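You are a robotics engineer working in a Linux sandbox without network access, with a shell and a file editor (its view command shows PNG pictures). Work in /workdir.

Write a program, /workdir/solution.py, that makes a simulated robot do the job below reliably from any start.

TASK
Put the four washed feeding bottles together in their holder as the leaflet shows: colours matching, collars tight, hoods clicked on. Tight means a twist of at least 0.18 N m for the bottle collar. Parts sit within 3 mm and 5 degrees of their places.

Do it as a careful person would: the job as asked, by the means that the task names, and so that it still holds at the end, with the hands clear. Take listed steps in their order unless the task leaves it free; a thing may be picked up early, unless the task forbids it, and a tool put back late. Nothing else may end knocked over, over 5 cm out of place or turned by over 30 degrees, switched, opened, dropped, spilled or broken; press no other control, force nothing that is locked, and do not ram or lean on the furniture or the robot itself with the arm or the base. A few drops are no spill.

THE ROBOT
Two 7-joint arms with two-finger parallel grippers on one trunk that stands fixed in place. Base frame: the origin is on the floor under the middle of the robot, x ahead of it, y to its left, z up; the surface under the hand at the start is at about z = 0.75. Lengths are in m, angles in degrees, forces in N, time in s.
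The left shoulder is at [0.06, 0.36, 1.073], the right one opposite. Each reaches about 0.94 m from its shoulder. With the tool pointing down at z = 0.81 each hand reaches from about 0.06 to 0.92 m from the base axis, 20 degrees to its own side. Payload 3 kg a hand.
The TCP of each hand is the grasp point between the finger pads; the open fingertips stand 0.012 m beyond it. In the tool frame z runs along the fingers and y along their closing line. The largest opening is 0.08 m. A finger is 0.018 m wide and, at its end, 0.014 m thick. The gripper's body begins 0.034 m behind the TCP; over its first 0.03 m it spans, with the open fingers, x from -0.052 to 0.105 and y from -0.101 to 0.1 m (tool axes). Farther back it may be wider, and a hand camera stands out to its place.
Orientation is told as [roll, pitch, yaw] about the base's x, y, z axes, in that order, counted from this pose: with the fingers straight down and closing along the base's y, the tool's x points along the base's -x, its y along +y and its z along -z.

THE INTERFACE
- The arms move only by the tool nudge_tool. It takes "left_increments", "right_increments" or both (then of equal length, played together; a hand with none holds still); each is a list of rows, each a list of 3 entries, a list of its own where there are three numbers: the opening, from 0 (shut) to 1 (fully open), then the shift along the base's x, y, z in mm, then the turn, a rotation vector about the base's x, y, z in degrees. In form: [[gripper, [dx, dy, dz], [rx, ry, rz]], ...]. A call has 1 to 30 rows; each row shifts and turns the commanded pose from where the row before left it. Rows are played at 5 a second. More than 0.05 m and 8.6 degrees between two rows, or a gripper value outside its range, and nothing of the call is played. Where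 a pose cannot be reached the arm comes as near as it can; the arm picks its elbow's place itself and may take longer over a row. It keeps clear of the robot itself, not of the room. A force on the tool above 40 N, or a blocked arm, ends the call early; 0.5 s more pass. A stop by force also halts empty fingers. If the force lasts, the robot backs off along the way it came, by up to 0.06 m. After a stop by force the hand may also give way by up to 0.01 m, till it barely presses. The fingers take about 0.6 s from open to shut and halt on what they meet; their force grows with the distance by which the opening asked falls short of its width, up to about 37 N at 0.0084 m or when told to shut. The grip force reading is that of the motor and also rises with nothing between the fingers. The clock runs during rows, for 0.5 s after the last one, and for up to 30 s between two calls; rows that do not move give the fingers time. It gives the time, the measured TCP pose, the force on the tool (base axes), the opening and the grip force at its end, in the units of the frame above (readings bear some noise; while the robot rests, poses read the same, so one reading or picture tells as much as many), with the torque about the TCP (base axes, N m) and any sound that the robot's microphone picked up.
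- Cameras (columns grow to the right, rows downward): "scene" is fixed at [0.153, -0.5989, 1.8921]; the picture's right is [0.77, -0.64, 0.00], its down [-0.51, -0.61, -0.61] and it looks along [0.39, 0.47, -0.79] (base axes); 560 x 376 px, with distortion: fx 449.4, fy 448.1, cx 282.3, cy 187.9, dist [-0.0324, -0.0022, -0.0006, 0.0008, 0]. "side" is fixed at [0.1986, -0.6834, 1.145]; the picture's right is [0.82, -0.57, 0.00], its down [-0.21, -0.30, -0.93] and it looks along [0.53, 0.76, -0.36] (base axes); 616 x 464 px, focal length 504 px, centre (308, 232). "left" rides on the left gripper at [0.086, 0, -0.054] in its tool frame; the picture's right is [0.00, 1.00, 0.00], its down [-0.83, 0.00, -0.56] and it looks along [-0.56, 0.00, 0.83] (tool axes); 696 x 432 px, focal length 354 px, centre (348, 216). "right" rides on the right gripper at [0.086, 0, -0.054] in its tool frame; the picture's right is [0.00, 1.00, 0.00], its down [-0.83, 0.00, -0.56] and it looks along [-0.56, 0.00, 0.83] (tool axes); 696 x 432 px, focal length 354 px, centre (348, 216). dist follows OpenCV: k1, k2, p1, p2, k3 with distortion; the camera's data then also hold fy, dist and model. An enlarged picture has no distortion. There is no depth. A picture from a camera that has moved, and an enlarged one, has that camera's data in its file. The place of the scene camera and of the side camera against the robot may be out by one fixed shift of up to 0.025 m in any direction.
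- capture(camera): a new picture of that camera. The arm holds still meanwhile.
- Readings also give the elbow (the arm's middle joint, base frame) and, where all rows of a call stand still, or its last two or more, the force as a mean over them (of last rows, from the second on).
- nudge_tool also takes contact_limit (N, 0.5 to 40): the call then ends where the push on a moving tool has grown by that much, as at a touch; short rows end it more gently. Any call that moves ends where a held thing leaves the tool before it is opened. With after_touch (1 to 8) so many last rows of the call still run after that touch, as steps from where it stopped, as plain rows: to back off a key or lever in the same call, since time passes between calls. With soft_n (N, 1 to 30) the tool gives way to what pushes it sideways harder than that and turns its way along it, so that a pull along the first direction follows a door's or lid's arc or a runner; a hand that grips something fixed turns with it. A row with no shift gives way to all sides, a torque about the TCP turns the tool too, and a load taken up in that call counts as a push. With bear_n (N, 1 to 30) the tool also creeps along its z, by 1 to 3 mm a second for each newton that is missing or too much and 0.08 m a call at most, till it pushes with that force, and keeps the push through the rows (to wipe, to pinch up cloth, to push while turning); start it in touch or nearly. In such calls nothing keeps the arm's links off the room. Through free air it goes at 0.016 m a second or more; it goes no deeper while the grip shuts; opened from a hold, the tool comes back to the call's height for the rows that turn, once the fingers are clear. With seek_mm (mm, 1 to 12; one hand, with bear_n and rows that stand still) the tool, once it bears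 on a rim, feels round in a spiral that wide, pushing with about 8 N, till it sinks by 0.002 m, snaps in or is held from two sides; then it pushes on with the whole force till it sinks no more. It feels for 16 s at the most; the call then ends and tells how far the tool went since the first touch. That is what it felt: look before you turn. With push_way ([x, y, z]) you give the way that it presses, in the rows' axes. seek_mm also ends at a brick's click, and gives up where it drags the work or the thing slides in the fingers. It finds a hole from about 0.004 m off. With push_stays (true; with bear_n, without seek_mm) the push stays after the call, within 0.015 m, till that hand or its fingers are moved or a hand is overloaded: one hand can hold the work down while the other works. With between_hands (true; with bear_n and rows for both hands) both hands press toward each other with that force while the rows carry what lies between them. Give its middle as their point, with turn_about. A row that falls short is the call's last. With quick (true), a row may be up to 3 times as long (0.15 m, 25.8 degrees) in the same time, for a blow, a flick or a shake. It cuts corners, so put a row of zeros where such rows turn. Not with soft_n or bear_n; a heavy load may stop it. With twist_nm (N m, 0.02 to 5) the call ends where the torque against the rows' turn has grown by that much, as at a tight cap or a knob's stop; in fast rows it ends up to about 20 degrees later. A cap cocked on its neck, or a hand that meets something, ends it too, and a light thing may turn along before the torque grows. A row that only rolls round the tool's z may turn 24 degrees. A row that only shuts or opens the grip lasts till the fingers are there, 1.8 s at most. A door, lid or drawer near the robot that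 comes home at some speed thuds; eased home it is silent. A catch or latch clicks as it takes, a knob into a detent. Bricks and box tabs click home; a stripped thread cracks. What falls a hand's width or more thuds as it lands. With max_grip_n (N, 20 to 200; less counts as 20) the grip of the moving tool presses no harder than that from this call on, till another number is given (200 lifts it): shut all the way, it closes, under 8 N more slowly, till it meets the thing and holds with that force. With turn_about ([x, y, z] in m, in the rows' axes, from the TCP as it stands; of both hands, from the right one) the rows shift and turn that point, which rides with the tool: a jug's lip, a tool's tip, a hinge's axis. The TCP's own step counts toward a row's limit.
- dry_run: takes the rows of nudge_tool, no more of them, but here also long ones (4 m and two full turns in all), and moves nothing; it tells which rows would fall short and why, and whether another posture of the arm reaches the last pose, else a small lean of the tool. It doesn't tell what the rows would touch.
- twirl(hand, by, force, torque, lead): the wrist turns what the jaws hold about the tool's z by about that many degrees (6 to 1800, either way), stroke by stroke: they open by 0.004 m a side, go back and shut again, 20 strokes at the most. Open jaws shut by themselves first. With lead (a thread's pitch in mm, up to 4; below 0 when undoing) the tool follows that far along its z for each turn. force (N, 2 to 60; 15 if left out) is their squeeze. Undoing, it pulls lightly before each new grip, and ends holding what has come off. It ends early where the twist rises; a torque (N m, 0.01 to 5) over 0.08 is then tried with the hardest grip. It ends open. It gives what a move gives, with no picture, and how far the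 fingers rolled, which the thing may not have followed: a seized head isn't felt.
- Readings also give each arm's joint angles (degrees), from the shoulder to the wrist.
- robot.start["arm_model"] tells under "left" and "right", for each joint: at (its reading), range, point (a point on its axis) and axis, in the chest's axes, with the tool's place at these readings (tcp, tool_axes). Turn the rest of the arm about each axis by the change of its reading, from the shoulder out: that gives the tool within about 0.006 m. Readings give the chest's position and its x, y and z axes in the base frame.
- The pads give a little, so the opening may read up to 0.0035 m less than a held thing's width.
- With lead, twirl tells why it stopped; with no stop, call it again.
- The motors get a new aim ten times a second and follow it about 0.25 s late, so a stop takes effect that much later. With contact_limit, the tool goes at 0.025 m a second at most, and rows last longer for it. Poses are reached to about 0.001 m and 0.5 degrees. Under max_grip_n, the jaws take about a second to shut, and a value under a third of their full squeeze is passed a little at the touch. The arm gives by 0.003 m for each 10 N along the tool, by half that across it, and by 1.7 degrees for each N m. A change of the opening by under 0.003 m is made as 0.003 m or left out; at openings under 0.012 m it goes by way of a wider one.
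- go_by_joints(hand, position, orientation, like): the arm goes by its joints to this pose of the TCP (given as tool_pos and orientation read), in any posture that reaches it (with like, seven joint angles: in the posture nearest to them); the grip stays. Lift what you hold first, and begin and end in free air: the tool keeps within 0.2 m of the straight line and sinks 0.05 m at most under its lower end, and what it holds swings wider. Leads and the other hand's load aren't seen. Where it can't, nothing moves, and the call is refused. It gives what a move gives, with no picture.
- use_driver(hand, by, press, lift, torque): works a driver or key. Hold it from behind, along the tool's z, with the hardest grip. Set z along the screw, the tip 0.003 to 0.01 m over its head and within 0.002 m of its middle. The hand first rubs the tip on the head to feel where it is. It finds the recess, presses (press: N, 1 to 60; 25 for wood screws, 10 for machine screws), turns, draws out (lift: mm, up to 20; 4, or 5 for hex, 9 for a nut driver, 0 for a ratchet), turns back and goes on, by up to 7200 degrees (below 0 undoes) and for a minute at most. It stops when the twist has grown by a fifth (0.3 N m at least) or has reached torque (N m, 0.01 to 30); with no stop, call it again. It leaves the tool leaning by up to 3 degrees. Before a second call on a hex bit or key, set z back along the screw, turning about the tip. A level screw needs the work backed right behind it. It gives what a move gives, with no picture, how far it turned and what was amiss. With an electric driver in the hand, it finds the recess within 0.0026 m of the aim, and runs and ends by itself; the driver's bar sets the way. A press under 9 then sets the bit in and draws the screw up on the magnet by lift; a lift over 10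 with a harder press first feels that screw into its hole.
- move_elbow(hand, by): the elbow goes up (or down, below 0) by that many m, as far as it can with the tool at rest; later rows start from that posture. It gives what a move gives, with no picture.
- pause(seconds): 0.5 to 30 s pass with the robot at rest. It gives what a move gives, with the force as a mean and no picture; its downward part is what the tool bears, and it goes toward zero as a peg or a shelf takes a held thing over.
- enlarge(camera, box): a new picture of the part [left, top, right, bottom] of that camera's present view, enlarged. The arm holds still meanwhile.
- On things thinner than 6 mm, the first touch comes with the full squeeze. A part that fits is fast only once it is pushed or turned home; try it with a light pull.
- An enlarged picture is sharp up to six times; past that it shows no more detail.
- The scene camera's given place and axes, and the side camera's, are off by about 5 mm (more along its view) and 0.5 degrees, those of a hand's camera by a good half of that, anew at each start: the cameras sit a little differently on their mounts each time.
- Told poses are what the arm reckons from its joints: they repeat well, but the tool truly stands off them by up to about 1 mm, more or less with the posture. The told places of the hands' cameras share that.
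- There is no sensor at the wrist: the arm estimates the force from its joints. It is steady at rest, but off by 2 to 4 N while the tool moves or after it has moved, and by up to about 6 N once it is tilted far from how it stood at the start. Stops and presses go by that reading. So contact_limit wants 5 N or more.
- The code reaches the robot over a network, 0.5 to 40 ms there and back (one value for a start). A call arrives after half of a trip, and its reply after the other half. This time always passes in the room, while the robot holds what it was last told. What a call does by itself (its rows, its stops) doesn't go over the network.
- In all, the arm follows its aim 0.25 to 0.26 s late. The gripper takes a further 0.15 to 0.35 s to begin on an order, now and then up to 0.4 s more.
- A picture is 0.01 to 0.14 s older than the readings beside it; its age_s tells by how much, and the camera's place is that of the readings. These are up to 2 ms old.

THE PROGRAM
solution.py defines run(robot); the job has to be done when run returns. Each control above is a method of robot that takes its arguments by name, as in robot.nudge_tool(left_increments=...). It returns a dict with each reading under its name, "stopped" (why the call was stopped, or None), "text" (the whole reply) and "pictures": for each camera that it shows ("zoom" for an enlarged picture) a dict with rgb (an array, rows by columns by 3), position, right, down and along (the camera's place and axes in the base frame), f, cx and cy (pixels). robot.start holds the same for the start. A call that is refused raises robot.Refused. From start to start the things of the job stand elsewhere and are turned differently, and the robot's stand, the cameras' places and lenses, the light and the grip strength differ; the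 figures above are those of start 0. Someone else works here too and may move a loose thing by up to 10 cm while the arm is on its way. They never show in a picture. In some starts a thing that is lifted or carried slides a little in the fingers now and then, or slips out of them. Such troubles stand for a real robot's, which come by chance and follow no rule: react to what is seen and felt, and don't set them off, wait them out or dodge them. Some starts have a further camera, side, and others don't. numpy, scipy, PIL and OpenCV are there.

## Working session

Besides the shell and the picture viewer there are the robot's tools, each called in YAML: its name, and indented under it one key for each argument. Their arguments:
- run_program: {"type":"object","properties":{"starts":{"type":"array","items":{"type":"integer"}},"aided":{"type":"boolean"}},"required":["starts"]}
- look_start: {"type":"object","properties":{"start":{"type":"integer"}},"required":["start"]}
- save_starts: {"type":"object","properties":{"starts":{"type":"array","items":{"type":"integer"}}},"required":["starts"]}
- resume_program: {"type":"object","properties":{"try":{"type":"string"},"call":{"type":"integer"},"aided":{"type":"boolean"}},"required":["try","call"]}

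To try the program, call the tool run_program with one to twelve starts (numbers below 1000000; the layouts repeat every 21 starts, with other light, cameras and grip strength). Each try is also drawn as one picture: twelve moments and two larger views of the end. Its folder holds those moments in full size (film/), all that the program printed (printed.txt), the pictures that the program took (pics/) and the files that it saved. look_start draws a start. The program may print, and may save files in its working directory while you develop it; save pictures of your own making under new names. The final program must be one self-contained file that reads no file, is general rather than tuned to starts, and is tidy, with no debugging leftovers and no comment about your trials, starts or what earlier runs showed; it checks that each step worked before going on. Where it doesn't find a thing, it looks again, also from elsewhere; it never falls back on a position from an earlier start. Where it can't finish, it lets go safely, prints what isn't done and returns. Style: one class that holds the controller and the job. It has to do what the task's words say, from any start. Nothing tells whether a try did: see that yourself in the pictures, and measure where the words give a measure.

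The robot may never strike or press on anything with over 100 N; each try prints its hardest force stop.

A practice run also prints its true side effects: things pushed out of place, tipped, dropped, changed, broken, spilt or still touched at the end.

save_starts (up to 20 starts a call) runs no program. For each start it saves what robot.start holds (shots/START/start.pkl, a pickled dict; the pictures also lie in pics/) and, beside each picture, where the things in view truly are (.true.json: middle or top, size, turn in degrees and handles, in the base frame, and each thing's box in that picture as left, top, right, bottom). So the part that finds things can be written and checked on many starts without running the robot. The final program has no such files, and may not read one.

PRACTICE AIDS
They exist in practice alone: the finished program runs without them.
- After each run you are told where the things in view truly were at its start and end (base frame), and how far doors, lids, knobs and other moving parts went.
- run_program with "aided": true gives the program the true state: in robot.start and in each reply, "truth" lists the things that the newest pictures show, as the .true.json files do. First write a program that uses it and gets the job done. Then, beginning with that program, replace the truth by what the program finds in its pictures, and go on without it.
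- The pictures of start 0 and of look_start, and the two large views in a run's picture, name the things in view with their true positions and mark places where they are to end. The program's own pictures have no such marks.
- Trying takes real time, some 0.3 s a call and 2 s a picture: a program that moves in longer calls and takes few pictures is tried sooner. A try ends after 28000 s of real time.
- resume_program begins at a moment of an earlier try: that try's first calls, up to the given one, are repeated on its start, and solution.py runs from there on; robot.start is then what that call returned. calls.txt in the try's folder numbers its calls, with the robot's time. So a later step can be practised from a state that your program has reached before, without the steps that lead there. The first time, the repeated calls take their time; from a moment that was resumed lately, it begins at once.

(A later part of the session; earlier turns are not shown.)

```bash
cd /workdir && cat src/head.py src/a_geometry.py && cat src/c_planning.py
```

```text
from contextlib import suppress
from itertools import permutations, product
from types import SimpleNamespace as Record

import cv2
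import numpy as np
from scipy import ndimage
from scipy.linalg import block_diag
from scipy.spatial.transform import Rotation

MM = 1e-3
UP = np.array([0., 0., 1.])
DOWNWARD = np.diag([-1., 1., -1.])          # tool axes with the fingers down and no yaw
SIDE = {'left': 1, 'right': -1}
OTHER = {'left': 'right', 'right': 'left'}
BENDS = 27, 14                              # degrees that an elbow keeps from straight: as a rule, and if need be


def unit(v):
    v = np.asarray(v, float)
    return v / (np.linalg.norm(v, axis=-1, keepdims=True) + 1e-12)


def turn(rotvec):
    return Rotation.from_rotvec(rotvec).as_matrix()


def rotvec(R):
    return Rotation.from_matrix(R).as_rotvec()


def least_turn(a, b):
    """The smallest rotation that takes the direction a to b."""
    return turn(unit(np.cross(a, b) + 1e-9 * across(a)[0]) * np.arccos(np.clip(a @ b, -1, 1)))


def angle_between(R, Q):
    return np.degrees(np.linalg.norm(rotvec(R @ Q.swapaxes(-1, -2)), axis=-1))


def across(a):
    """Two unit vectors square to a and to each other."""
    e = unit(np.cross(a, [0, 1, 0] if abs(a[1]) < .9 else [1, 0, 0]))
    return np.array([e, np.cross(a, e)])


def heading(angle):
    return np.stack([np.cos(angle), np.sin(angle), 0 * angle], -1)


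def tilt_of(a):
    return np.degrees(np.arccos(np.clip(a[..., 2], -1, 1)))


def tool_axes(yaw, pitch=0.):
    """The tool pitched about its closing line, then yawed (degrees)."""
    angles = np.stack(np.broadcast_arrays(pitch, yaw), -1)
    return Rotation.from_euler('yz', angles, degrees=True).as_matrix() @ DOWNWARD


def make_arm(start, hand):
    model = start['arm_model'][hand]
    axes, origin = np.array(start['chest axes']), np.array(start['chest position'])
    return Record(side=SIDE[hand], rest=np.radians(model['at']), limits=np.radians(model['range']), bend=BENDS[0],
                  axis=unit(np.array(model['axis']) @ axes), point=np.array(model['point']) @ axes + origin,
                  tcp=np.array(model['tcp']) @ axes + origin, R=turn(rotvec((np.array(model['tool_axes']) @ axes).T)))


def forward(arm, q):
    """Tool poses, joint places and joint axes for rows of joint angles."""
    R, t, places, axes = np.tile(np.eye(3), (len(q), 1, 1)), np.zeros((len(q), 3)), [], []
    for axis, point, angle in zip(arm.axis, arm.point, (q - arm.rest).T):
        places.append(R @ point + t)
        axes.append(R @ axis)
        R = R @ turn(angle[:, None] * axis)
        t = places[-1] - R @ point
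    return R @ arm.tcp + t, R @ arm.R, np.stack(places, 1), np.stack(axes, 1)


def bearing(arm, p):
    return np.arctan2(p[..., 1] - arm.point[0, 1], p[..., 0] - arm.point[0, 0])


def lean_and_yaw(arm, p, R):
    """Split a tool pose into a lean from the vertical and a yaw that the wrist can take without wrapping round."""
    z = R[..., 2]
    lean = unit(np.cross(-UP, z)) * np.arccos(np.clip(-z[..., 2:], -1, 1))
    x = (turn(-lean) @ R)[..., 0]
    middle = bearing(arm, p) + arm.side * arm.limits[6].mean()
    return lean, middle + (np.arctan2(-x[..., 1], -x[..., 0]) - middle + np.pi) % (2 * np.pi) - np.pi


def inverse(arm, p, R, seed=None):
    """Joint angles for rows of tool poses, and whether they are reached well inside the limits.
    The seed is the posture to keep near, its first angle counted from the tool's bearing."""
    q = np.tile(np.radians([0., 25, 0, 100, 0, 55, 0]) if seed is None else seed, (len(p), 1))
    q[:, 0] -= arm.side * bearing(arm, p)
    if seed is None:
        q[:, 6] = arm.side * (lean_and_yaw(arm, p, R)[1] - bearing(arm, p))
    low, high = (arm.limits + np.radians([[8, -8]] * 3 + [[arm.bend, -8]] + [[8, -8]] * 2 + [[14, -14]])).T
    ease = np.array([1, 1, .3, 1, 1, 1, 1])
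    for _ in range(30):
        t, now, places, axes = forward(arm, q)
        miss = np.c_[p - t, .2 * rotvec(R @ now.swapaxes(1, 2))]
        J = np.concatenate([np.cross(axes, t[:, None] - places), .2 * axes], 2) * ease[:, None]
        step = ease * (J @ np.linalg.solve(J.swapaxes(1, 2) @ J + 1e-4 * np.eye(6), miss[..., None]))[..., 0]
        q = np.clip(q + step / np.maximum(1, np.abs(step).max(1, keepdims=True) / .3), low, high)
    return q, np.linalg.norm(miss, axis=1) < .5 * MM


def forearm_balls(arm, q):
    """The wrist and the forearm, which bulges to one side of it, as balls: rows of centres, and the radii."""
    _, _, places, axes = forward(arm, q)
    centres = [places[:, 5] + aside * axes[:, 5] + back * arm.side * axes[:, 4]
               for aside, back in ((0, 0), (.08, 0), (.085, .09), (.02, .2), (0, .29))]
    return np.stack([places[:, 6], *centres], 1), np.array([.05, .058, .055, .035, .062, .065])


def stretch(arm, p, R):
    """The least distance that the wrist can have from the shoulder at these tool poses."""
    way, z = p - .207 * R[..., 2] - arm.point[1], R[..., 2]
    return np.hypot(np.sum(way * z, -1), np.linalg.norm(np.cross(way, z), axis=-1) - .088)


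def glide(arm, start, end, count):
    """Tool poses that lead from start to end, the wrist turning the way that it can and keeping off the shoulder."""
    (lean0, yaw0), (lean1, yaw1) = lean_and_yaw(arm, *start), lean_and_yaw(arm, *end)
    s, way = np.linspace(0, 1, count)[:, None], end[0] - start[0]
    p, R = start[0] + s * way, turn(lean0 + s * (lean1 - lean0)) @ turn((yaw0 + s * (yaw1 - yaw0)) * UP) @ DOWNWARD
    far = stretch(arm, p, R)
    bow = np.maximum(min(far[0], far[-1], .33) - far, 0) * min(10 * np.linalg.norm(way[:2]), 1.3)
    return p + bow[:, None] * heading(bearing(arm, p)), R
STEPS = ('bottle', 'tube', 'teat', 'collar', 'hood')
SEATS = {'bottle': 0, 'tube': .046, 'teat': .115, 'collar': .101, 'hood': .1145}     # heights above the ring's foot
THREAD = .0055                              # how far a collar goes down its thread
FLANGE = .067                               # height of a vent tube's flange, on which it pivots when it lies
PARK = np.array([.35, .39, 1.15])           # where the left hand waits, the right one opposite
HOVER = .07                                 # height over a grip from which the hand looks at it
COLLAR_GRIP = .1215                         # TCP height above the ring's foot at which the palm clears the teat
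SIDE_POSTURE = np.radians([8, 40, 1, 109, -139, 66, -16])       # of an arm that holds a bottle from the side


def make_grip(low, first, last, width, ask, skew=0):
    """A way to take a part, in mm: how low on its axis the pads may go, the stretch that they bear on, the width
    there and the opening to ask for. With a skew (degrees) the closing pads swing the part into line."""
    return Record(low=low * MM, stretch=np.arange(first, last) * MM, width=width * MM, ask=ask * MM,
                  clear=(width + 12 + 2 * abs(skew)) * MM, skew=np.radians(skew))


GRIPS = {'ring': [make_grip(5, 0, 24, 58.6, 0)],
         'bottle': [make_grip(low, 10, 87, 50, 0) for low in (74, 24)],
         'tube': [make_grip(71, 69, 81, 15, 0), make_grip(28, 0, 60, 8, 0),
                  *[make_grip(0, 0, 60, 8, 0, skew) for skew in (0, 24, -24)]],
         'teat': [make_grip(4.6, 3, 17, 25, 21.5)],
         'collar': [make_grip(2.5, 0, 13, 49.2, 0)],
         'hood': [make_grip(8, 0, 27, 48.6, 46.5)]}


def fits(grip, opening):
    """Whether the fingers may have the part at this opening. A soft part may be squashed."""
    return (-np.inf if grip.ask else -5.5 * MM) < opening - grip.width < 5.5 * MM


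def holds_of(kind):
    """The ways in which a part may sit between the pads: its base point and axis in the tool frame.
    A makeshift hold serves only to move the part to where it can be taken better."""
    holds = []
    for grip in GRIPS[kind]:
        for slant in np.radians([-90, -75, 75, 90] if grip.skew else np.arange(-135, 136, 15)):
            a = np.array([np.sin(slant), 0, -np.cos(slant)])
            p = -a * (grip.low + MM * (12 * abs(a[2]) + 9 * abs(a[0])))
            swung = turn(grip.skew * UP) @ a
            holds.append(Record(kind=kind, grip=grip, a=swung, p=p + FLANGE * (a - swung), makeshift=grip.low == 0))
            if kind in ('collar', 'hood') and -.8 < a[2] < -.6:      # by the pads' corners, for a part at arm's length
                holds.append(Record(kind=kind, grip=grip, a=a, p=p + 6.5 * MM * unit(UP - a[2] * a), makeshift=True))
    return holds


HOLDS = {kind: holds_of(kind) for kind in GRIPS}


def hand_balls(opening, hold=None):
    """The hand and what it holds as balls in the tool frame: rows of x, y, z and radius. The pads come first."""
    half = opening / MM / 2
    balls = [(x, s * (half + y), z, 0) for z in (12, 3, -6) for x in (-9, 0, 9) for y in (0, 14) for s in (1, -1)]
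    balls += [(x, s * (half + y), z, 0) for y, z in ((4, -15), (18, -15), (4, -25), (22, -25), (26, -33))
              for x in (-10, 0, 10) for s in (1, -1)]
    for y in np.linspace(-94, 94, 14):
        side = np.interp(abs(y), [60, 94], [22, 16])
        balls += [(x, y, -42, 8) for x in np.linspace(-side, side, 4)]
        balls += [(x, y, z, 8) for x in np.linspace(-side, side, 2 + (abs(y) > 90)) for z in (-58, -75, -92)]
    balls += [(-40, y, z, 12) for y in (-6, 6) for z in (-53, -68, -82)]
    balls += [(91, y, -60, 17) for y in (-6, 6)] + [(74, 0, -69, 8), (58, 0, -77, 8), (42, 0, -86, 8)]
    balls += [(x, y, -125, 28) for x in (-10, 10) for y in (-62, 62)] + [(0, 0, z, 45) for z in (-140, -170, -200, -230)]
    balls = np.array(balls) * MM
    if hold:
        shape = SHAPES[hold.kind]
        heights = np.linspace(0, shape.height, 2 + int(shape.height / shape.radius))
        balls = np.vstack([balls, np.c_[hold.p + np.outer(heights, hold.a), np.full(len(heights), shape.radius)]])
    return balls


def wrist_balls():
    """Balls in the tool frame round all places where the wrist may be."""
    return np.c_[.12 * heading(np.radians(np.arange(0, 360, 30))) - .207 * UP, np.full(12, .055)]


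def placed(balls, p, R):
    """The centres of the balls for rows of tool poses."""
    return p[:, None] + balls[:, :3] @ R.swapaxes(1, 2)


def clearance(centres, radii, things, lifts=(0,)):
    """For rows of balls, raised by each of the lifts: their least distance from the things, up to 3 cm."""
    gap = np.full(len(centres), .03)
    for thing in things:
        near = np.nonzero(gap_to(thing, centres) - radii < .03)
        for lift in lifts:
            np.minimum.at(gap, near[0], gap_to(thing, centres[near] + lift * UP) - radii[near[1]])
    return gap


def headroom(centres, radii, floor):
    """For rows of balls: their least height over the table and the mats."""
    return np.min(centres[..., 2] - radii - floor_under(floor, centres), 1)


def tool_poses(hold, goal, R, floor):
    """Tool poses all round the goal that put the hold onto it, the first nearest to R, with the fingertips kept
    off the table; and how far each was raised for that."""
    lying, now = abs(goal.a[2]) < .5, R @ hold.a
    R = turn(lying * (np.arctan2(goal.a[1], goal.a[0]) - np.arctan2(now[1], now[0])) * UP) @ R
    angles = np.radians(np.r_[0:12, -12:0] * (4 if lying else 15))
    R = turn(np.outer(angles, goal.a)) @ least_turn(R @ hold.a, goal.a) @ R
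    p = goal.p - R @ hold.p
    tips = np.vstack([hand_balls(opening)[:12] for opening in (hold.grip.clear, hold.grip.width)])
    raised = np.maximum(2 * MM - headroom(placed(tips, p, R), 0, floor), 0)
    return p + np.outer(raised, UP), R, raised


def pad_contact(grip, part, p, R):
    """For rows of tool poses: along what length the pads would bear on the part."""
    line = (part.p + np.outer(grip.stretch, part.a) - p[:, None]) @ R
    return MM * np.sum((np.abs(line[..., 0]) < 8.5 * MM) & (np.abs(line[..., 2] - 3 * MM) < 8.5 * MM), 1)


def strain(arm, p, R, things, seed=None):
    """For rows of tool poses: a cost that grows near the arm's limits, infinite where the arm can't come down
    to the pose or its wrist meets something."""
    q, reached = inverse(arm, np.vstack([p, p + .12 * UP]), np.vstack([R, R]), seed)
    centres, radii = forearm_balls(arm, q[:len(p)])
    gap = np.minimum(clearance(centres, radii, things), np.min(centres[..., 2] - radii, 1) - MAT)
    room = np.degrees(np.minimum(q - arm.limits[:, 0] - np.radians(arm.bend - 4) * np.eye(7)[3], arm.limits[:, 1] - q)).min(1)
    folded = np.maximum(.3 - np.min([stretch(arm, p + lift * UP, R) for lift in (0, .1, .2)], 0), 0)
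    cost = 8 / room.reshape(2, -1).min(0) + (folded / .02) ** 2 + (6 * MM / np.maximum(gap, MM)) ** 2
    return np.where((gap > 2 * MM) & reached.reshape(2, -1).all(0), cost, np.inf)


def rate(arm, p, R, opening, things, own, floor, seed=None):
    """For rows of tool poses that the hand comes straight down to: their cost, infinite where it can't be done.
    The own things are those that it works on, and may come closer to."""
    balls, cost, lifts = hand_balls(opening), np.full(len(p), np.inf), (0, .01, .022, .036, .052, .07)
    centres, radii = placed(balls, p, R), balls[:, 3]
    gap = np.minimum(clearance(centres, radii, things, lifts), clearance(centres, radii, own, lifts) + 6 * MM)
    gap = np.minimum(gap, 4 * headroom(centres, radii, floor))
    free = gap > 1.2 * MM
    if free.any():
        cost[free] = 10 * MM / gap[free] + strain(arm, p[free], R[free], things + own, seed)
    return cost


def screened(goal, p, R, things):
    """For rows of tool poses: what share of the goal the camera misses while the hand hovers over the pose."""
    eyes = (p + HOVER * UP + R @ CAMERA)[:, None]
    ways = goal.p + np.outer([.1, .5, .9], goal.a * SHAPES[goal.kind].height) - eyes
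    lines = eyes[:, None] + ways[:, :, None] * np.linspace(.05, .9, 14)[:, None]
    blocked = clearance(lines.reshape(-1, 14, 3), np.zeros(14), things).reshape(-1, 3) < 3 * MM
    return np.mean(blocked | (np.sum(unit(ways) * (R @ SIGHT)[:, None], 2) < np.cos(np.radians(29))), 1)


def approaches(arm, holds, goal, things, own, floor, R=DOWNWARD):
    """For each hold: the tool poses all round the goal, and their costs."""
    p, R, raised = (np.array(column) for column in zip(*[tool_poses(hold, goal, R, floor) for hold in holds]))
    tilt, cost = tilt_of(-R[..., 2]), np.full(raised.shape, np.inf)
    fair = (tilt < 78) & (np.linalg.norm(p - arm.point[1], axis=2) < 1)
    for grip in GRIPS[goal.kind]:
        rows = fair & np.array([hold.grip is grip for hold in holds])[:, None]
        rows[rows] = (raised[rows] == 0) | (pad_contact(grip, goal, p[rows], R[rows]) > 4.5 * MM)
        if rows.any():
            cost[rows] = rate(arm, p[rows], R[rows], grip.clear, things, own, floor)
    rows = cost < np.inf
    cost[rows] += 5 * screened(goal, p[rows], R[rows], things) ** 2
    crossing = np.maximum(-arm.side * p[..., 1] - .1, 0)
    crowding = np.maximum(.3 - np.linalg.norm((p - .15 * R[..., 2] - PARK * [1, -arm.side, 1])[..., :2], axis=2), 0)
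    return p, R, cost + (tilt / 40) ** 2 + raised / (3 * MM) + crossing / .1 + (crowding / .03) ** 2


def rolls(tube, things):
    """Ways to roll a lying tube round its tip, by pushing its flange with the shut fingers from high enough to
    clear the blocks: the tool poses along the push, and the tube as it lies then."""
    start, reach = np.arctan2(tube.a[1], tube.a[0]), FLANGE * np.hypot(*tube.a[:2])
    for angle in (-.9, -.6, .6, .9) if tube.kind == 'tube' and tube.a[2] < .5 else ():
        headings = start + np.linspace(0, angle, 6)
        flanges = tube.p + reach * heading(headings) + FLANGE * tube.a[2] * UP
        if clearance(flanges[1:, None], np.array([.015]), things).min() > 0:
            rolled = make_part(tube.kind, tube.colour, tube.p, turn(angle * UP) @ tube.a)
            for ahead, (yaw, lead) in product((-.007, 0, .007), ((0, .034), (90, .029), (180, .034), (270, .029))):
                p = flanges + ahead * heading(headings) - lead * heading(headings + np.sign(angle) * np.pi / 2)
                yield at_height(p[:, :2], BLOCK_TOP - .029), tool_axes(np.degrees(headings) + yaw), rolled


def side_poses(stack, angles):
    """Poses of the hand that holds a bottle from the side, coming along these headings (degrees)."""
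    R = tool_axes(angles + 180, 87)
    return at_height(stack[1 if len(stack) > 1 else 0].p[:2] - 4 * MM * R[:, :2, 2], stack[0].p[2] + .052), R


def stance(arms, stacks, colour, things, floor):
    """How one hand best holds a bottle from the side while the other turns its collar: the cost, that hand and
    its heading."""
    row = stacks[COLOURS[0]][0].p - stacks[COLOURS[-1]][0].p
    angles = np.degrees(np.arctan2(-row[0], row[1])) + np.array([0., -3, 3, -6, 6])
    side, own, best = side_poses(stacks[colour], angles), sum(stacks.values(), []), (np.inf, None, None)
    top = np.tile(stacks[colour][0].p + COLLAR_GRIP * UP, (2 * len(angles), 1)), tool_axes(np.r_[angles + 192, angles + 168])
    for hand in SIDE:
        steady, turning = arms[hand], arms[OTHER[hand]]
        cost = strain(turning, *top, []).reshape(2, -1).max(0)
        if cost.min() < np.inf:
            cost += rate(steady, *side, .066, things, own, floor, SIDE_POSTURE)
        if cost.min() < np.inf:
            below, radii = forearm_balls(steady, inverse(steady, *side, SIDE_POSTURE)[0])
            above = forearm_balls(turning, inverse(turning, *top)[0][:len(angles)])[0]
            gap = np.min(np.linalg.norm(below[:, None] - above[:, :, None], axis=3) - radii - radii[:, None], (1, 2))
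            cost += (.015 / np.maximum(gap, MM)) ** 2
        if cost.min() < best[0]:
            best = cost.min(), hand, angles[cost.argmin()]
    return best


def plate_outline(rings):
    """Points round the edge of the holder's plate."""
    plate, angle = holder_base(rings), np.linspace(0, 2 * np.pi, 24, endpoint=False)
    circle = .04 * np.c_[np.cos(angle), np.sin(angle), 0 * angle]
    return plate.p + np.vstack([circle + [0, y, 0] for y in np.linspace(-.113, .113, 9)]) @ plate.axes


def work_room(rings):
    """The space round the holder and in front of it that the hands need, as a box."""
    plate = holder_base(rings)
    return make_box(plate.p - .12 * plate.axes[0], plate.axes, (.22, .22, .1))


def stack_up(ring, kinds):
    """A ring with these parts in their places."""
    return [ring] + [make_part(kind, TINTS.get(kind, ring.colour), ring.p + SEATS[kind] * UP) for kind in kinds]


def holder_shift(arms, rings, loose, fixtures, floor, slid):
    """The least slide and turn of the holder after which both hands can work on every bottle, or None.
    Together with the slide and turn that it has had, they leave it near its place."""
    centre = np.mean([ring.p for ring in rings], 0)
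    moves = [(shift, twist * UP) for shift in at_height(grid((0, 0), 4, 1).reshape(-1, 2) / 100, 0)
             for twist in np.radians(np.arange(-20, 21, 4))
             if np.linalg.norm(shift + slid[0]) < .042 and abs(twist + slid[1, 2]) < np.radians(21)]
    moves.sort(key=lambda move: np.hypot(np.linalg.norm(move[0]), .12 * move[1][2]))
    rim, order, best = plate_outline(rings), list(COLOURS), (np.inf, None)
    room = min(8 * MM, clearance(rim[None], np.zeros(len(rim)), loose + fixtures)[0] - MM)
    for shift, twist in moves:
        path = np.array([centre + s * shift + (rim - centre) @ turn(s * twist).T for s in (.5, 1)])
        if (clearance(path, np.zeros(len(rim)), loose + fixtures).min() < room
                or np.sum(floor_under(floor, path[1]) > TABLE) > np.sum(floor_under(floor, rim) > TABLE)):
            continue
        stacks = {ring.colour: stack_up(make_part('ring', ring.colour, ring.p), ('bottle', 'teat')) for ring in rings}
        shift_parts(sum(stacks.values(), []), shift, twist, centre)
        worst = 0
        for colour in order:
            worst = max(worst, stance(arms, stacks, colour, fixtures, floor)[0])
            if worst >= best[0]:
                order.sort(key=lambda other: other != colour)
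                break
        else:
            best = worst, (shift, twist)
            if worst < 2.2:
                break
    return best[1]


def free_spots(floor, things, near, radius):
    """Places of bare table with room for a thing of this radius, the nearest to a point first."""
    room = ndimage.distance_transform_edt(floor.bare)[::10, ::10] * 2 * MM
    points = at_height(floor.xy[::10, ::10][room > radius + .015], TABLE)
    points = points[clearance(points[:, None] + .02 * UP, np.array([radius]), things) > .025]
    spots = []
    for point in points[np.argsort(np.linalg.norm(points - near, axis=1))]:
        if len(spots) < 14 and all(np.linalg.norm(point - spot) > .05 for spot in spots):
            spots.append(point)
    return spots


def resting(part, spot, tilt, angle):
    """The part as it would rest on the table with its middle over the spot, its top tilted toward a heading."""
    a = heading(np.float64(angle)) * np.sin(np.radians(tilt)) + UP * np.cos(np.radians(tilt))
    base = spot - a * [1, 1, 0] * SHAPES[part.kind].height / 2 + UP * depth_below(part.kind, a)
    return make_part(part.kind, part.colour, base, a)
```

```bash
cd /workdir && sed -n 1,330p src/b_vision.py
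```

```text
TABLE, MAT, PLATE = .750, .758, .760        # heights of the table top, the mats and the holder's plate
BLOCK_TOP, BLOCK_PITCH = .826, .08          # height and spacing of the drying blocks
RING_PITCH = .0782                          # spacing of the holder's rings
LEAFLET = .416, .31, np.radians(60)         # its width, length and lean
COLOURS = ('pink', 'blue', 'yellow', 'green')
TINTS = {'tube': 'white', 'teat': 'amber'}  # the parts that fit any bottle
CAMERA = np.array([.086, 0, -.054])         # the hand camera's place and line of sight in the tool frame
SIGHT = np.array([-.563, 0, .826])

# Every part is round: its section as (radius, height) in mm, and the tilts at which it may be found.
SECTIONS = {
    'ring': [(26, 0), (29.2, 0), (29.3, 24), (26, 24)],
    'bottle': [(0, 0), (23, 0), (24.9, 2.5), (24.9, 87.2), (23.9, 89.4), (18.5, 96), (18.5, 112), (14.8, 112), (14.8, 96),
               (22.9, 86), (22.9, 2), (0, 2)],
    'tube': [(0, 0), (4, 0), (4, 60), (12, 60), (14.5, 66), (17.5, 66), (17.5, 69), (7.5, 69), (7.5, 80.6), (6, 82), (0, 82)],
    'teat': [(0, 0), (18, 0), (18, 2.9), (12.5, 2.9), (12.5, 16.2), (11.6, 18), (5.8, 24.2), (5.3, 26), (5.7, 33),
             (4.7, 35.2), (2.3, 36.8), (0, 37.5)],
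    'collar': [(0, 0), (24.6, 0), (24.6, 13), (21.6, 13), (21.6, 18.7), (20.6, 20), (13, 20), (13, 1), (0, 1)],
    'hood': [(22.5, 0), (24.3, 0), (24.3, 27), (16.3, 44.8), (13.2, 46.7), (0, 46.7), (0, 45), (15, 44), (22.5, 27)],
}
TILTS = {'bottle': [0, 20, 45, 65, 90, 180], 'tube': [0, 78], 'teat': [0, 22, 112], 'collar': [0, 15, 90, 180],
         'hood': [0, 15, 90, 115, 180]}
LYING = {'bottle': 90, 'tube': 78, 'teat': 112, 'collar': 90, 'hood': 90}
FLOORS = {('ring', 0): [PLATE], ('tube', 0): [TABLE, MAT, MAT + 8 * MM], ('tube', 78): [TABLE, MAT]}

# Edges of a finger pad that the hand camera sees: both ends in mm from the pad's middle, and the way outward.
PAD_EDGES = [((9, 2, 9.1), (9, 8, 9.1), (0, 0, 1)), ((9, 9.25, -4), (9, 9.25, 7), (0, 1, 0)),
             ((-8.8, 3, -5.7), (-8.8, 7.5, -5.7), (-1, 0, 0)), ((-7, 8.4, -5.7), (6, 8.4, -5.7), (0, 1, 0))]

# For each colour: its range of hue, its least saturation, and the mix of L, a, b and chroma that is higher
# on such a part than around it.
PALETTE = {'pink': (310, 376, .15, (0, 1, -.3, 0)), 'blue': (200, 275, .13, (0, 0, -1, 0)),
           'green': (68, 160, .17, (0, -1, 0, 0)), 'yellow': (35, 62, .4, (0, -.3, 1, 0)),
           'amber': (27, 46, .38, (0, .5, 1, 0)), 'white': (0, 0, .25, (.45, 0, 0, -.3))}


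def make_shape(section):
    corners = np.array(section, float) * MM
    sides = np.roll(corners, -1, 0) - corners
    solid = np.zeros((int(corners[:, 1].max() * 1e4) + 21, int(corners[:, 0].max() * 1e4) + 11), np.uint8)
    cv2.fillPoly(solid, [np.round(corners * 1e4 + [0, 10]).astype(np.int32)], 1)
    body = np.zeros((600, 300), np.uint8)
    cv2.fillPoly(body, [np.round(corners / MM + [0, 200]).astype(np.int32)], 1)
    body = np.maximum.accumulate(body[:, ::-1], 1)[:, ::-1]
    gap = cv2.distanceTransform(1 - body, cv2.DIST_L2, 5) - cv2.distanceTransform(body.copy(), cv2.DIST_L2, 5)
    return Record(corners=corners, sides=sides, normals=unit(np.c_[sides[:, 1], -sides[:, 0]]), gap=gap * MM,
                  solid=cv2.erode(solid, np.ones((5, 5), np.uint8)) > 0, radius=corners[:, 0].max(),
                  height=corners[:, 1].max(), probes={})


SHAPES = {kind: make_shape(section) for kind, section in SECTIONS.items()}


def make_part(kind, colour, base, axis=UP):
    return Record(kind=kind, colour=colour, p=np.array(base, float), a=unit(axis), squash=np.eye(3), quality=0.)


def make_box(centre, axes, half):
    points = centre + lattice(-np.array(half), half, 7) @ axes
    return Record(kind='box', p=np.array(centre), axes=axes, half=np.array(half), points=points)


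def lattice(low, high, count=2):
    """Evenly spaced points that fill a box; by default its corners."""
    return np.array(np.meshgrid(*np.linspace(low, high, count).T)).reshape(3, -1).T


def without(things, parts):
    return [thing for thing in things if all(thing is not part for part in parts)]


def middle(part):
    return part.p + part.a * SHAPES[part.kind].height / 2


def depth_below(kind, a):
    """How far a part with this axis reaches down from its base point."""
    r, z = SHAPES[kind].corners.T
    return np.max(r * np.hypot(a[..., :1], a[..., 1:2]) - z * a[..., 2:], axis=-1)


def gap_to(part, points):
    """Distance of points from the surface of a part or box, below zero inside it."""
    d = points - part.p
    if part.kind == 'box':
        beyond = np.abs(d @ part.axes.T) - part.half
        return np.linalg.norm(np.maximum(beyond, 0), axis=-1) + np.minimum(beyond.max(-1), 0)
    z = d @ part.a
    r = np.sqrt(np.maximum(np.einsum('...i,...i', d, d) - z * z, 0))
    return SHAPES[part.kind].gap[np.clip(z / MM + 200.5, 0, 599).astype(int), np.minimum(r / MM + .5, 299).astype(int)]


def pierces(shape, points, ways, steps):
    """Whether rays in a part's own frame pass through its material."""
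    Q = points[:, None] + ways[:, None] * steps[..., None]
    r = np.minimum(np.hypot(Q[..., 0], Q[..., 1]) * 1e4, shape.solid.shape[1] - 1).astype(int)
    return shape.solid[np.clip(Q[..., 2] * 1e4 + 10, 0, shape.solid.shape[0] - 1).astype(int), r].any(1)


def contour(shape, out, up, spacing):
    """The edges of a shape seen from (out, 0, up): points, tangents, normals, and which lie on its silhouette."""
    rows = []
    for (r, z), side, before, after in zip(shape.corners, shape.sides, np.roll(shape.normals, 1, 0), shape.normals):
        count = int(2 * np.pi * r / spacing)
        angle = (np.arange(count) + .5) * 2 * np.pi / max(count, 1)
        lit0, lit1 = (n[0] * (out * np.cos(angle) - r) + n[1] * (up - z) > 0 for n in (before, after))
        rim = (lit0 != lit1) & (before[0] * after[1] > before[1] * after[0])
        keep = rim | (lit0 & lit1 & (before @ after < .8))
        rows.append(np.broadcast_arrays(r, z, angle[keep], *unit(before + after), 0, rim[keep]))
        grazing = (after[0] * r - after[1] * (up - z)) / (after[0] * out + 1e-12)
        if after[0] > .05 and abs(grazing) < 1:
            count = round(np.linalg.norm(side) / spacing)
            s = (np.arange(count) + .5) / max(count, 1)
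            rows += [np.broadcast_arrays(r + s * side[0], z + s * side[1], sign * np.arccos(grazing), *after, 1, 1)
                     for sign in (1, -1)]
    r, z, angle, nr, nz, straight, rim = np.hstack(rows)
    c, s = np.cos(angle), np.sin(angle)
    P, N = np.c_[r * c, r * s, z], np.c_[nr * c, nr * s, nz]
    T = np.where(straight[:, None] > 0, np.c_[-nz * c, -nz * s, nr], np.c_[-s, c, 0 * c])
    ways = unit([out, 0, up] - P)
    steps = np.r_[np.arange(.8, 6, .7), np.arange(6, 30, 1.5), np.arange(30, 1e3 * shape.height + 25, 3)] * MM
    seen = ~pierces(shape, P, ways, steps)
    P, T, N, ways = P[seen], T[seen], N[seen], ways[seen]
    outward = unit(np.cross(T, ways))
    return P, outward * np.sign(np.sum(outward * N, 1))[:, None], T, (rim[seen] > 0) & ~pierces(shape, P, -ways, steps)


def facing(a, to_eye):
    """Axes of a part with z along a and x toward the eye, as rows."""
    x = unit(to_eye - np.sum(to_eye * a, -1, keepdims=True) * a + 1e-9)
    return np.stack([x, np.cross(a, x), a], -2)


def outline(part, eye, spacing):
    """The part's edges as seen from the eye, in the base frame."""
    axes = facing(part.a, eye - part.p)
    out, _, up = axes @ (eye - part.p)
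    P, N, T, silhouette = contour(SHAPES[part.kind], out, up, spacing)
    return part.p + P @ axes @ part.squash, N @ axes, T @ axes, silhouette


def hidden(points, eye, parts):
    """Which points lie behind one of the parts or boxes."""
    behind, ways, far = np.zeros(len(points), bool), unit(eye - points), np.linalg.norm(eye - points, axis=1)
    for part in parts:
        if part.kind == 'box':
            ends = [(k * part.half - (points - part.p) @ part.axes.T) / (ways @ part.axes.T + 1e-9) for k in (-1, 1)]
            behind |= np.maximum(np.min(ends, 0).max(1), MM) < np.minimum(np.max(ends, 0).min(1), far)
            continue
        shape, to_part = SHAPES[part.kind], middle(part) - points
        along, size = np.sum(to_part * ways, 1), np.hypot(shape.radius, shape.height / 2)
        near = (np.linalg.norm(to_part - along[:, None] * ways, axis=1) < size) & (along > -size) & (along < far + size)
        if near.any():
            axes = np.vstack([across(part.a), part.a]).T
            steps = np.clip(along[near, None] + np.arange(-size, size, 1.5 * MM), 1.5 * MM, far[near, None])
            behind[near] |= pierces(shape, (points[near] - part.p) @ axes, ways[near] @ axes, steps)
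    return behind


def make_view(picture, lens, tool, opening):
    """A picture of a hand camera, with the colour balance and mounting error in lens, taken at this tool pose."""
    rgb = picture['rgb']
    if picture.get('dist') is not None:
        K = np.array([[picture['f'], 0, picture['cx']], [0, picture.get('fy', picture['f']), picture['cy']], [0, 0, 1]])
        rgb = cv2.undistort(rgb, K, np.array(picture['dist']), None, K + np.diag([0, K[0, 0] - K[1, 1], 0]))
    view = Record(rgb=rgb, lens=lens, tool=tool, opening=opening, f=picture['f'], told=np.array(picture['position']),
                  centre=np.array([picture['cx'], picture['cy']]) - .5,
                  told_axes=turn(rotvec(np.array([picture['right'], picture['down'], picture['along']]))))
    develop(view)
    return view


def develop(view):
    """Work out what follows from a view's picture and lens."""
    rgb = cv2.GaussianBlur(view.rgb.astype(np.float32) / 255 * view.lens.gain.astype(np.float32), (0, 0), .8).clip(0, 1)
    view.lab, view.hsv, view.tint = cv2.cvtColor(rgb, cv2.COLOR_RGB2Lab), cv2.cvtColor(rgb, cv2.COLOR_RGB2HSV), [None]
    aim(view)
    view.clear = np.zeros(rgb.shape[:2], np.uint8)
    view.clear[3:-3, 3:-3] = 1
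    for sign in (1, -1):
        pad = lattice([-11, -.5, -11], [11, 15.5, 14])
        for finger in (pad, np.vstack([lattice([-11, 8, -9], [11, 16, -8]), lattice([-12, 8, -34], [12, 29, -27])])):
            points = (finger * MM + [0, view.opening / 2, 0]) * [1, sign, 1]
            blot(view.clear, view, view.tool[0] + points @ view.tool[1].T)


def aim(view):
    view.eye = view.told + view.lens.shift @ view.told_axes
    view.axes = turn(-view.lens.twist) @ view.told_axes


def project(view, points):
    Q = (points - view.eye) @ view.axes.T
    return Q[..., :2] / np.maximum(Q[..., 2:], .01) * view.f + view.centre


def blot(mask, view, points):
    ahead = points[(points - view.eye) @ view.axes[2] > .02]
    if len(ahead):
        cv2.fillConvexPoly(mask, cv2.convexHull(np.round(project(view, ahead)).astype(np.int32)), 0)


def sample(image, pixels, smooth=cv2.INTER_NEAREST):
    """The image's values at these pixels, zero outside it."""
    flat = pixels.reshape(-1, 2).astype(np.float32)
    padded = np.vstack([flat, np.zeros((-len(flat) % 1024 + 1024, 2), np.float32)]).reshape(-1, 1024, 2)
    values = cv2.remap(image, padded, None, smooth).reshape(-1, *image.shape[2:])
    return values[:len(flat)].reshape(pixels.shape[:-1] + image.shape[2:])


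def colour_map(view, colour):
    """For each pixel: the colour's strength, and whether its hue and saturation fit."""
    if view.tint[0] != colour:
        low, high, least, mix = PALETTE[colour]
        hue, saturation, _ = cv2.split(view.hsv)
        strength = np.dstack([view.lab, np.hypot(view.lab[..., 1], view.lab[..., 2])]) @ np.float32(mix)
        fits = ((hue - low) % 360 < high - low) & (saturation > least) if high else saturation < least
        view.tint = colour, np.dstack([strength, fits.astype(np.float32)])
    return view.tint[1]


def unexplained(view, parts):
    """Mask of the pixels that show neither the fingers nor one of the parts or boxes."""
    mask = view.clear.copy()
    angle = np.linspace(0, 2 * np.pi, 16, endpoint=False)
    for part in parts:
        if part.kind == 'box':
            blot(mask, view, part.points)
            continue
        circle = np.c_[np.cos(angle), np.sin(angle)] @ across(part.a)
        rims = [part.p + z * part.a + r * circle for r, z in SHAPES[part.kind].corners]
        for first, second in zip(rims, rims[1:]):
            blot(mask, view, np.vstack([first, second]))
    return mask


def probes(shape, elevation, distance):
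    """Pairs of points just inside and outside a shape's silhouette, counted from its middle."""
    if (elevation, distance) not in shape.probes:
        angle, far = np.radians(elevation * 8 + 4), .1 * 1.5 ** distance
        P, N, _, silhouette = contour(shape, far * np.sin(angle), far * np.cos(angle) + shape.height / 2, 2 * MM)
        pick = np.flatnonzero(silhouette)
        pick = pick[np.linspace(0, len(pick) - 1, 48).astype(int)]
        P = P[pick] - UP * shape.height / 2
        shape.probes[elevation, distance] = np.float32(np.vstack([P - 2 * MM * N[pick], P + 2 * MM * N[pick]]))
    return shape.probes[elevation, distance]


def match(kind, colour, views, masks, middles, axes):
    """For rows of poses: how well a silhouette of that colour shows there, from 0 to 1."""
    total, seen = np.zeros(len(middles)), np.full(len(middles), .25)
    for view, mask in zip(views, masks):
        image = np.dstack([colour_map(view, colour), mask.astype(np.float32)])
        to_eye = view.eye - middles
        far = np.linalg.norm(to_eye, axis=1)
        pixels = project(view, middles)
        inside = np.all(np.abs(pixels - view.centre) < view.centre + 10, 1)
        elevation = np.minimum(np.degrees(np.arccos(np.clip(np.sum(to_eye * axes, 1) / far, -1, 1))) // 8, 21)
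        group = np.where(inside, elevation * 10 + np.round(np.log(far / .1) / np.log(1.5)).clip(0, 5), -1).astype(int)
        for key in np.unique(group[inside]):
            rows = group == key
            Q = probes(SHAPES[kind], *divmod(key, 10)) @ np.float32(facing(axes[rows], to_eye[rows]) @ view.axes.T)
            Q -= np.float32(to_eye[rows] @ view.axes.T)[:, None]
            inner, outer = np.split(sample(image, Q[..., :2] / Q[..., 2:] * view.f + np.float32(view.centre)), 2, 1)
            visible = inner[..., 2] * outer[..., 2]
            total[rows] += np.mean(visible * inner[..., 1] * np.clip((inner[..., 0] - outer[..., 0]) / 10, 0, 1), 1)
            seen[rows] += np.mean(visible, 1)
    return total / seen


def grid(centre, reach, step):
    x, y = (np.arange(-r, r + step / 2, step) for r in np.broadcast_to(reach, 2))
    return np.stack(np.meshgrid(x + centre[0], y + centre[1], indexing='ij'), -1)


def at_height(xy, z):
    return np.concatenate([xy, np.full(xy.shape[:-1] + (1,), z)], -1)


def mosaic(views, masks, images, points):
    """The mean over the views of what their images show at these points, and how many views see each."""
    total = count = 0
    for view, mask, image in zip(views, masks, images):
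        values = sample(np.dstack([image * mask, mask]).astype(np.float32), project(view, points))
        total, count = total + values[..., 0], count + values[..., 1]
    return total / np.maximum(count, 1), count


def standing_out(view, colour):
    """Where a patch of the colour, no bigger than a part, stands out from what lies around it."""
    strength, fits = cv2.split(colour_map(view, colour))
    size = int(view.f * (.045 if colour in ('white', 'amber') else .075) / max(view.eye[2] - MAT, .1))
    return fits * (cv2.morphologyEx(strength, cv2.MORPH_TOPHAT, np.ones((size, size), np.uint8)) > 7)


def climb(kind, colour, views, masks, centre, axis):
    """The part that matches best near a pose, with its score."""
    random, half = np.random.default_rng(0), SHAPES[kind].height / 2
    for size in (4, 3, 2, 1.5, 1):
        steps = random.normal(size=(120, 6)) * size * (random.random((120, 6)) < .6)
        steps[0] = 0
        steps[:, 2] *= len(views) > 1
        middles = centre + steps[:, :3] * MM
        axes = unit(axis + steps[:, 3:] * (kind != 'ring') * MM / max(half, .02))
        scores = match(kind, colour, views, masks, middles, axes)
        centre, axis = middles[scores.argmax()], axes[scores.argmax()]
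    part = make_part(kind, colour, centre - axis * half, axis)
    part.score = scores.max()
    return part


def search(kind, colour, views, masks, centre, reach, tilts=(0,), count=1, known=()):
    """For each tilt, the likeliest parts of this kind and colour that rest on the table within reach of the centre."""
    shape, xy, found = SHAPES[kind], grid(centre, reach, 3 * MM), []
    patches = [standing_out(view, colour) for view in views]
    for tilt in tilts:
        turns = max(1, round(np.sin(np.radians(tilt)) * (12 + shape.height * 300)))
        ways = unit(heading(np.arange(turns) * 2 * np.pi / turns) * np.sin(np.radians(tilt)) + UP * np.cos(np.radians(tilt)))
        for floor in FLOORS.get((kind, tilt), [TABLE + 4 * MM]):
            points = at_height(xy, floor + depth_below(kind, ways[0]) + ways[0, 2] * shape.height / 2)
            thick = UP * 27 * MM * (kind == 'tube' and not tilt)
            share, seen = mosaic(views, masks, patches, points + thick)
            width = 3 if kind == 'tube' and tilt else 17 if kind in ('ring', 'collar') else int(shape.radius / 3e-3)
            share = cv2.blur(share * (seen > 0), (width, width))
            for other in known:
                share[gap_to(other, points) < .3 * shape.radius * (kind != 'tube')] = 0
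            cells = points[share > max(.08, np.sort(share, None)[-min(share.size, 1200 if tilt else 4000)])]
            middles, axes = np.repeat(cells, turns, 0), np.tile(ways, (len(cells), 1))
            scores = match(kind, colour, views, masks, middles, axes)
            for _ in range(count):
```

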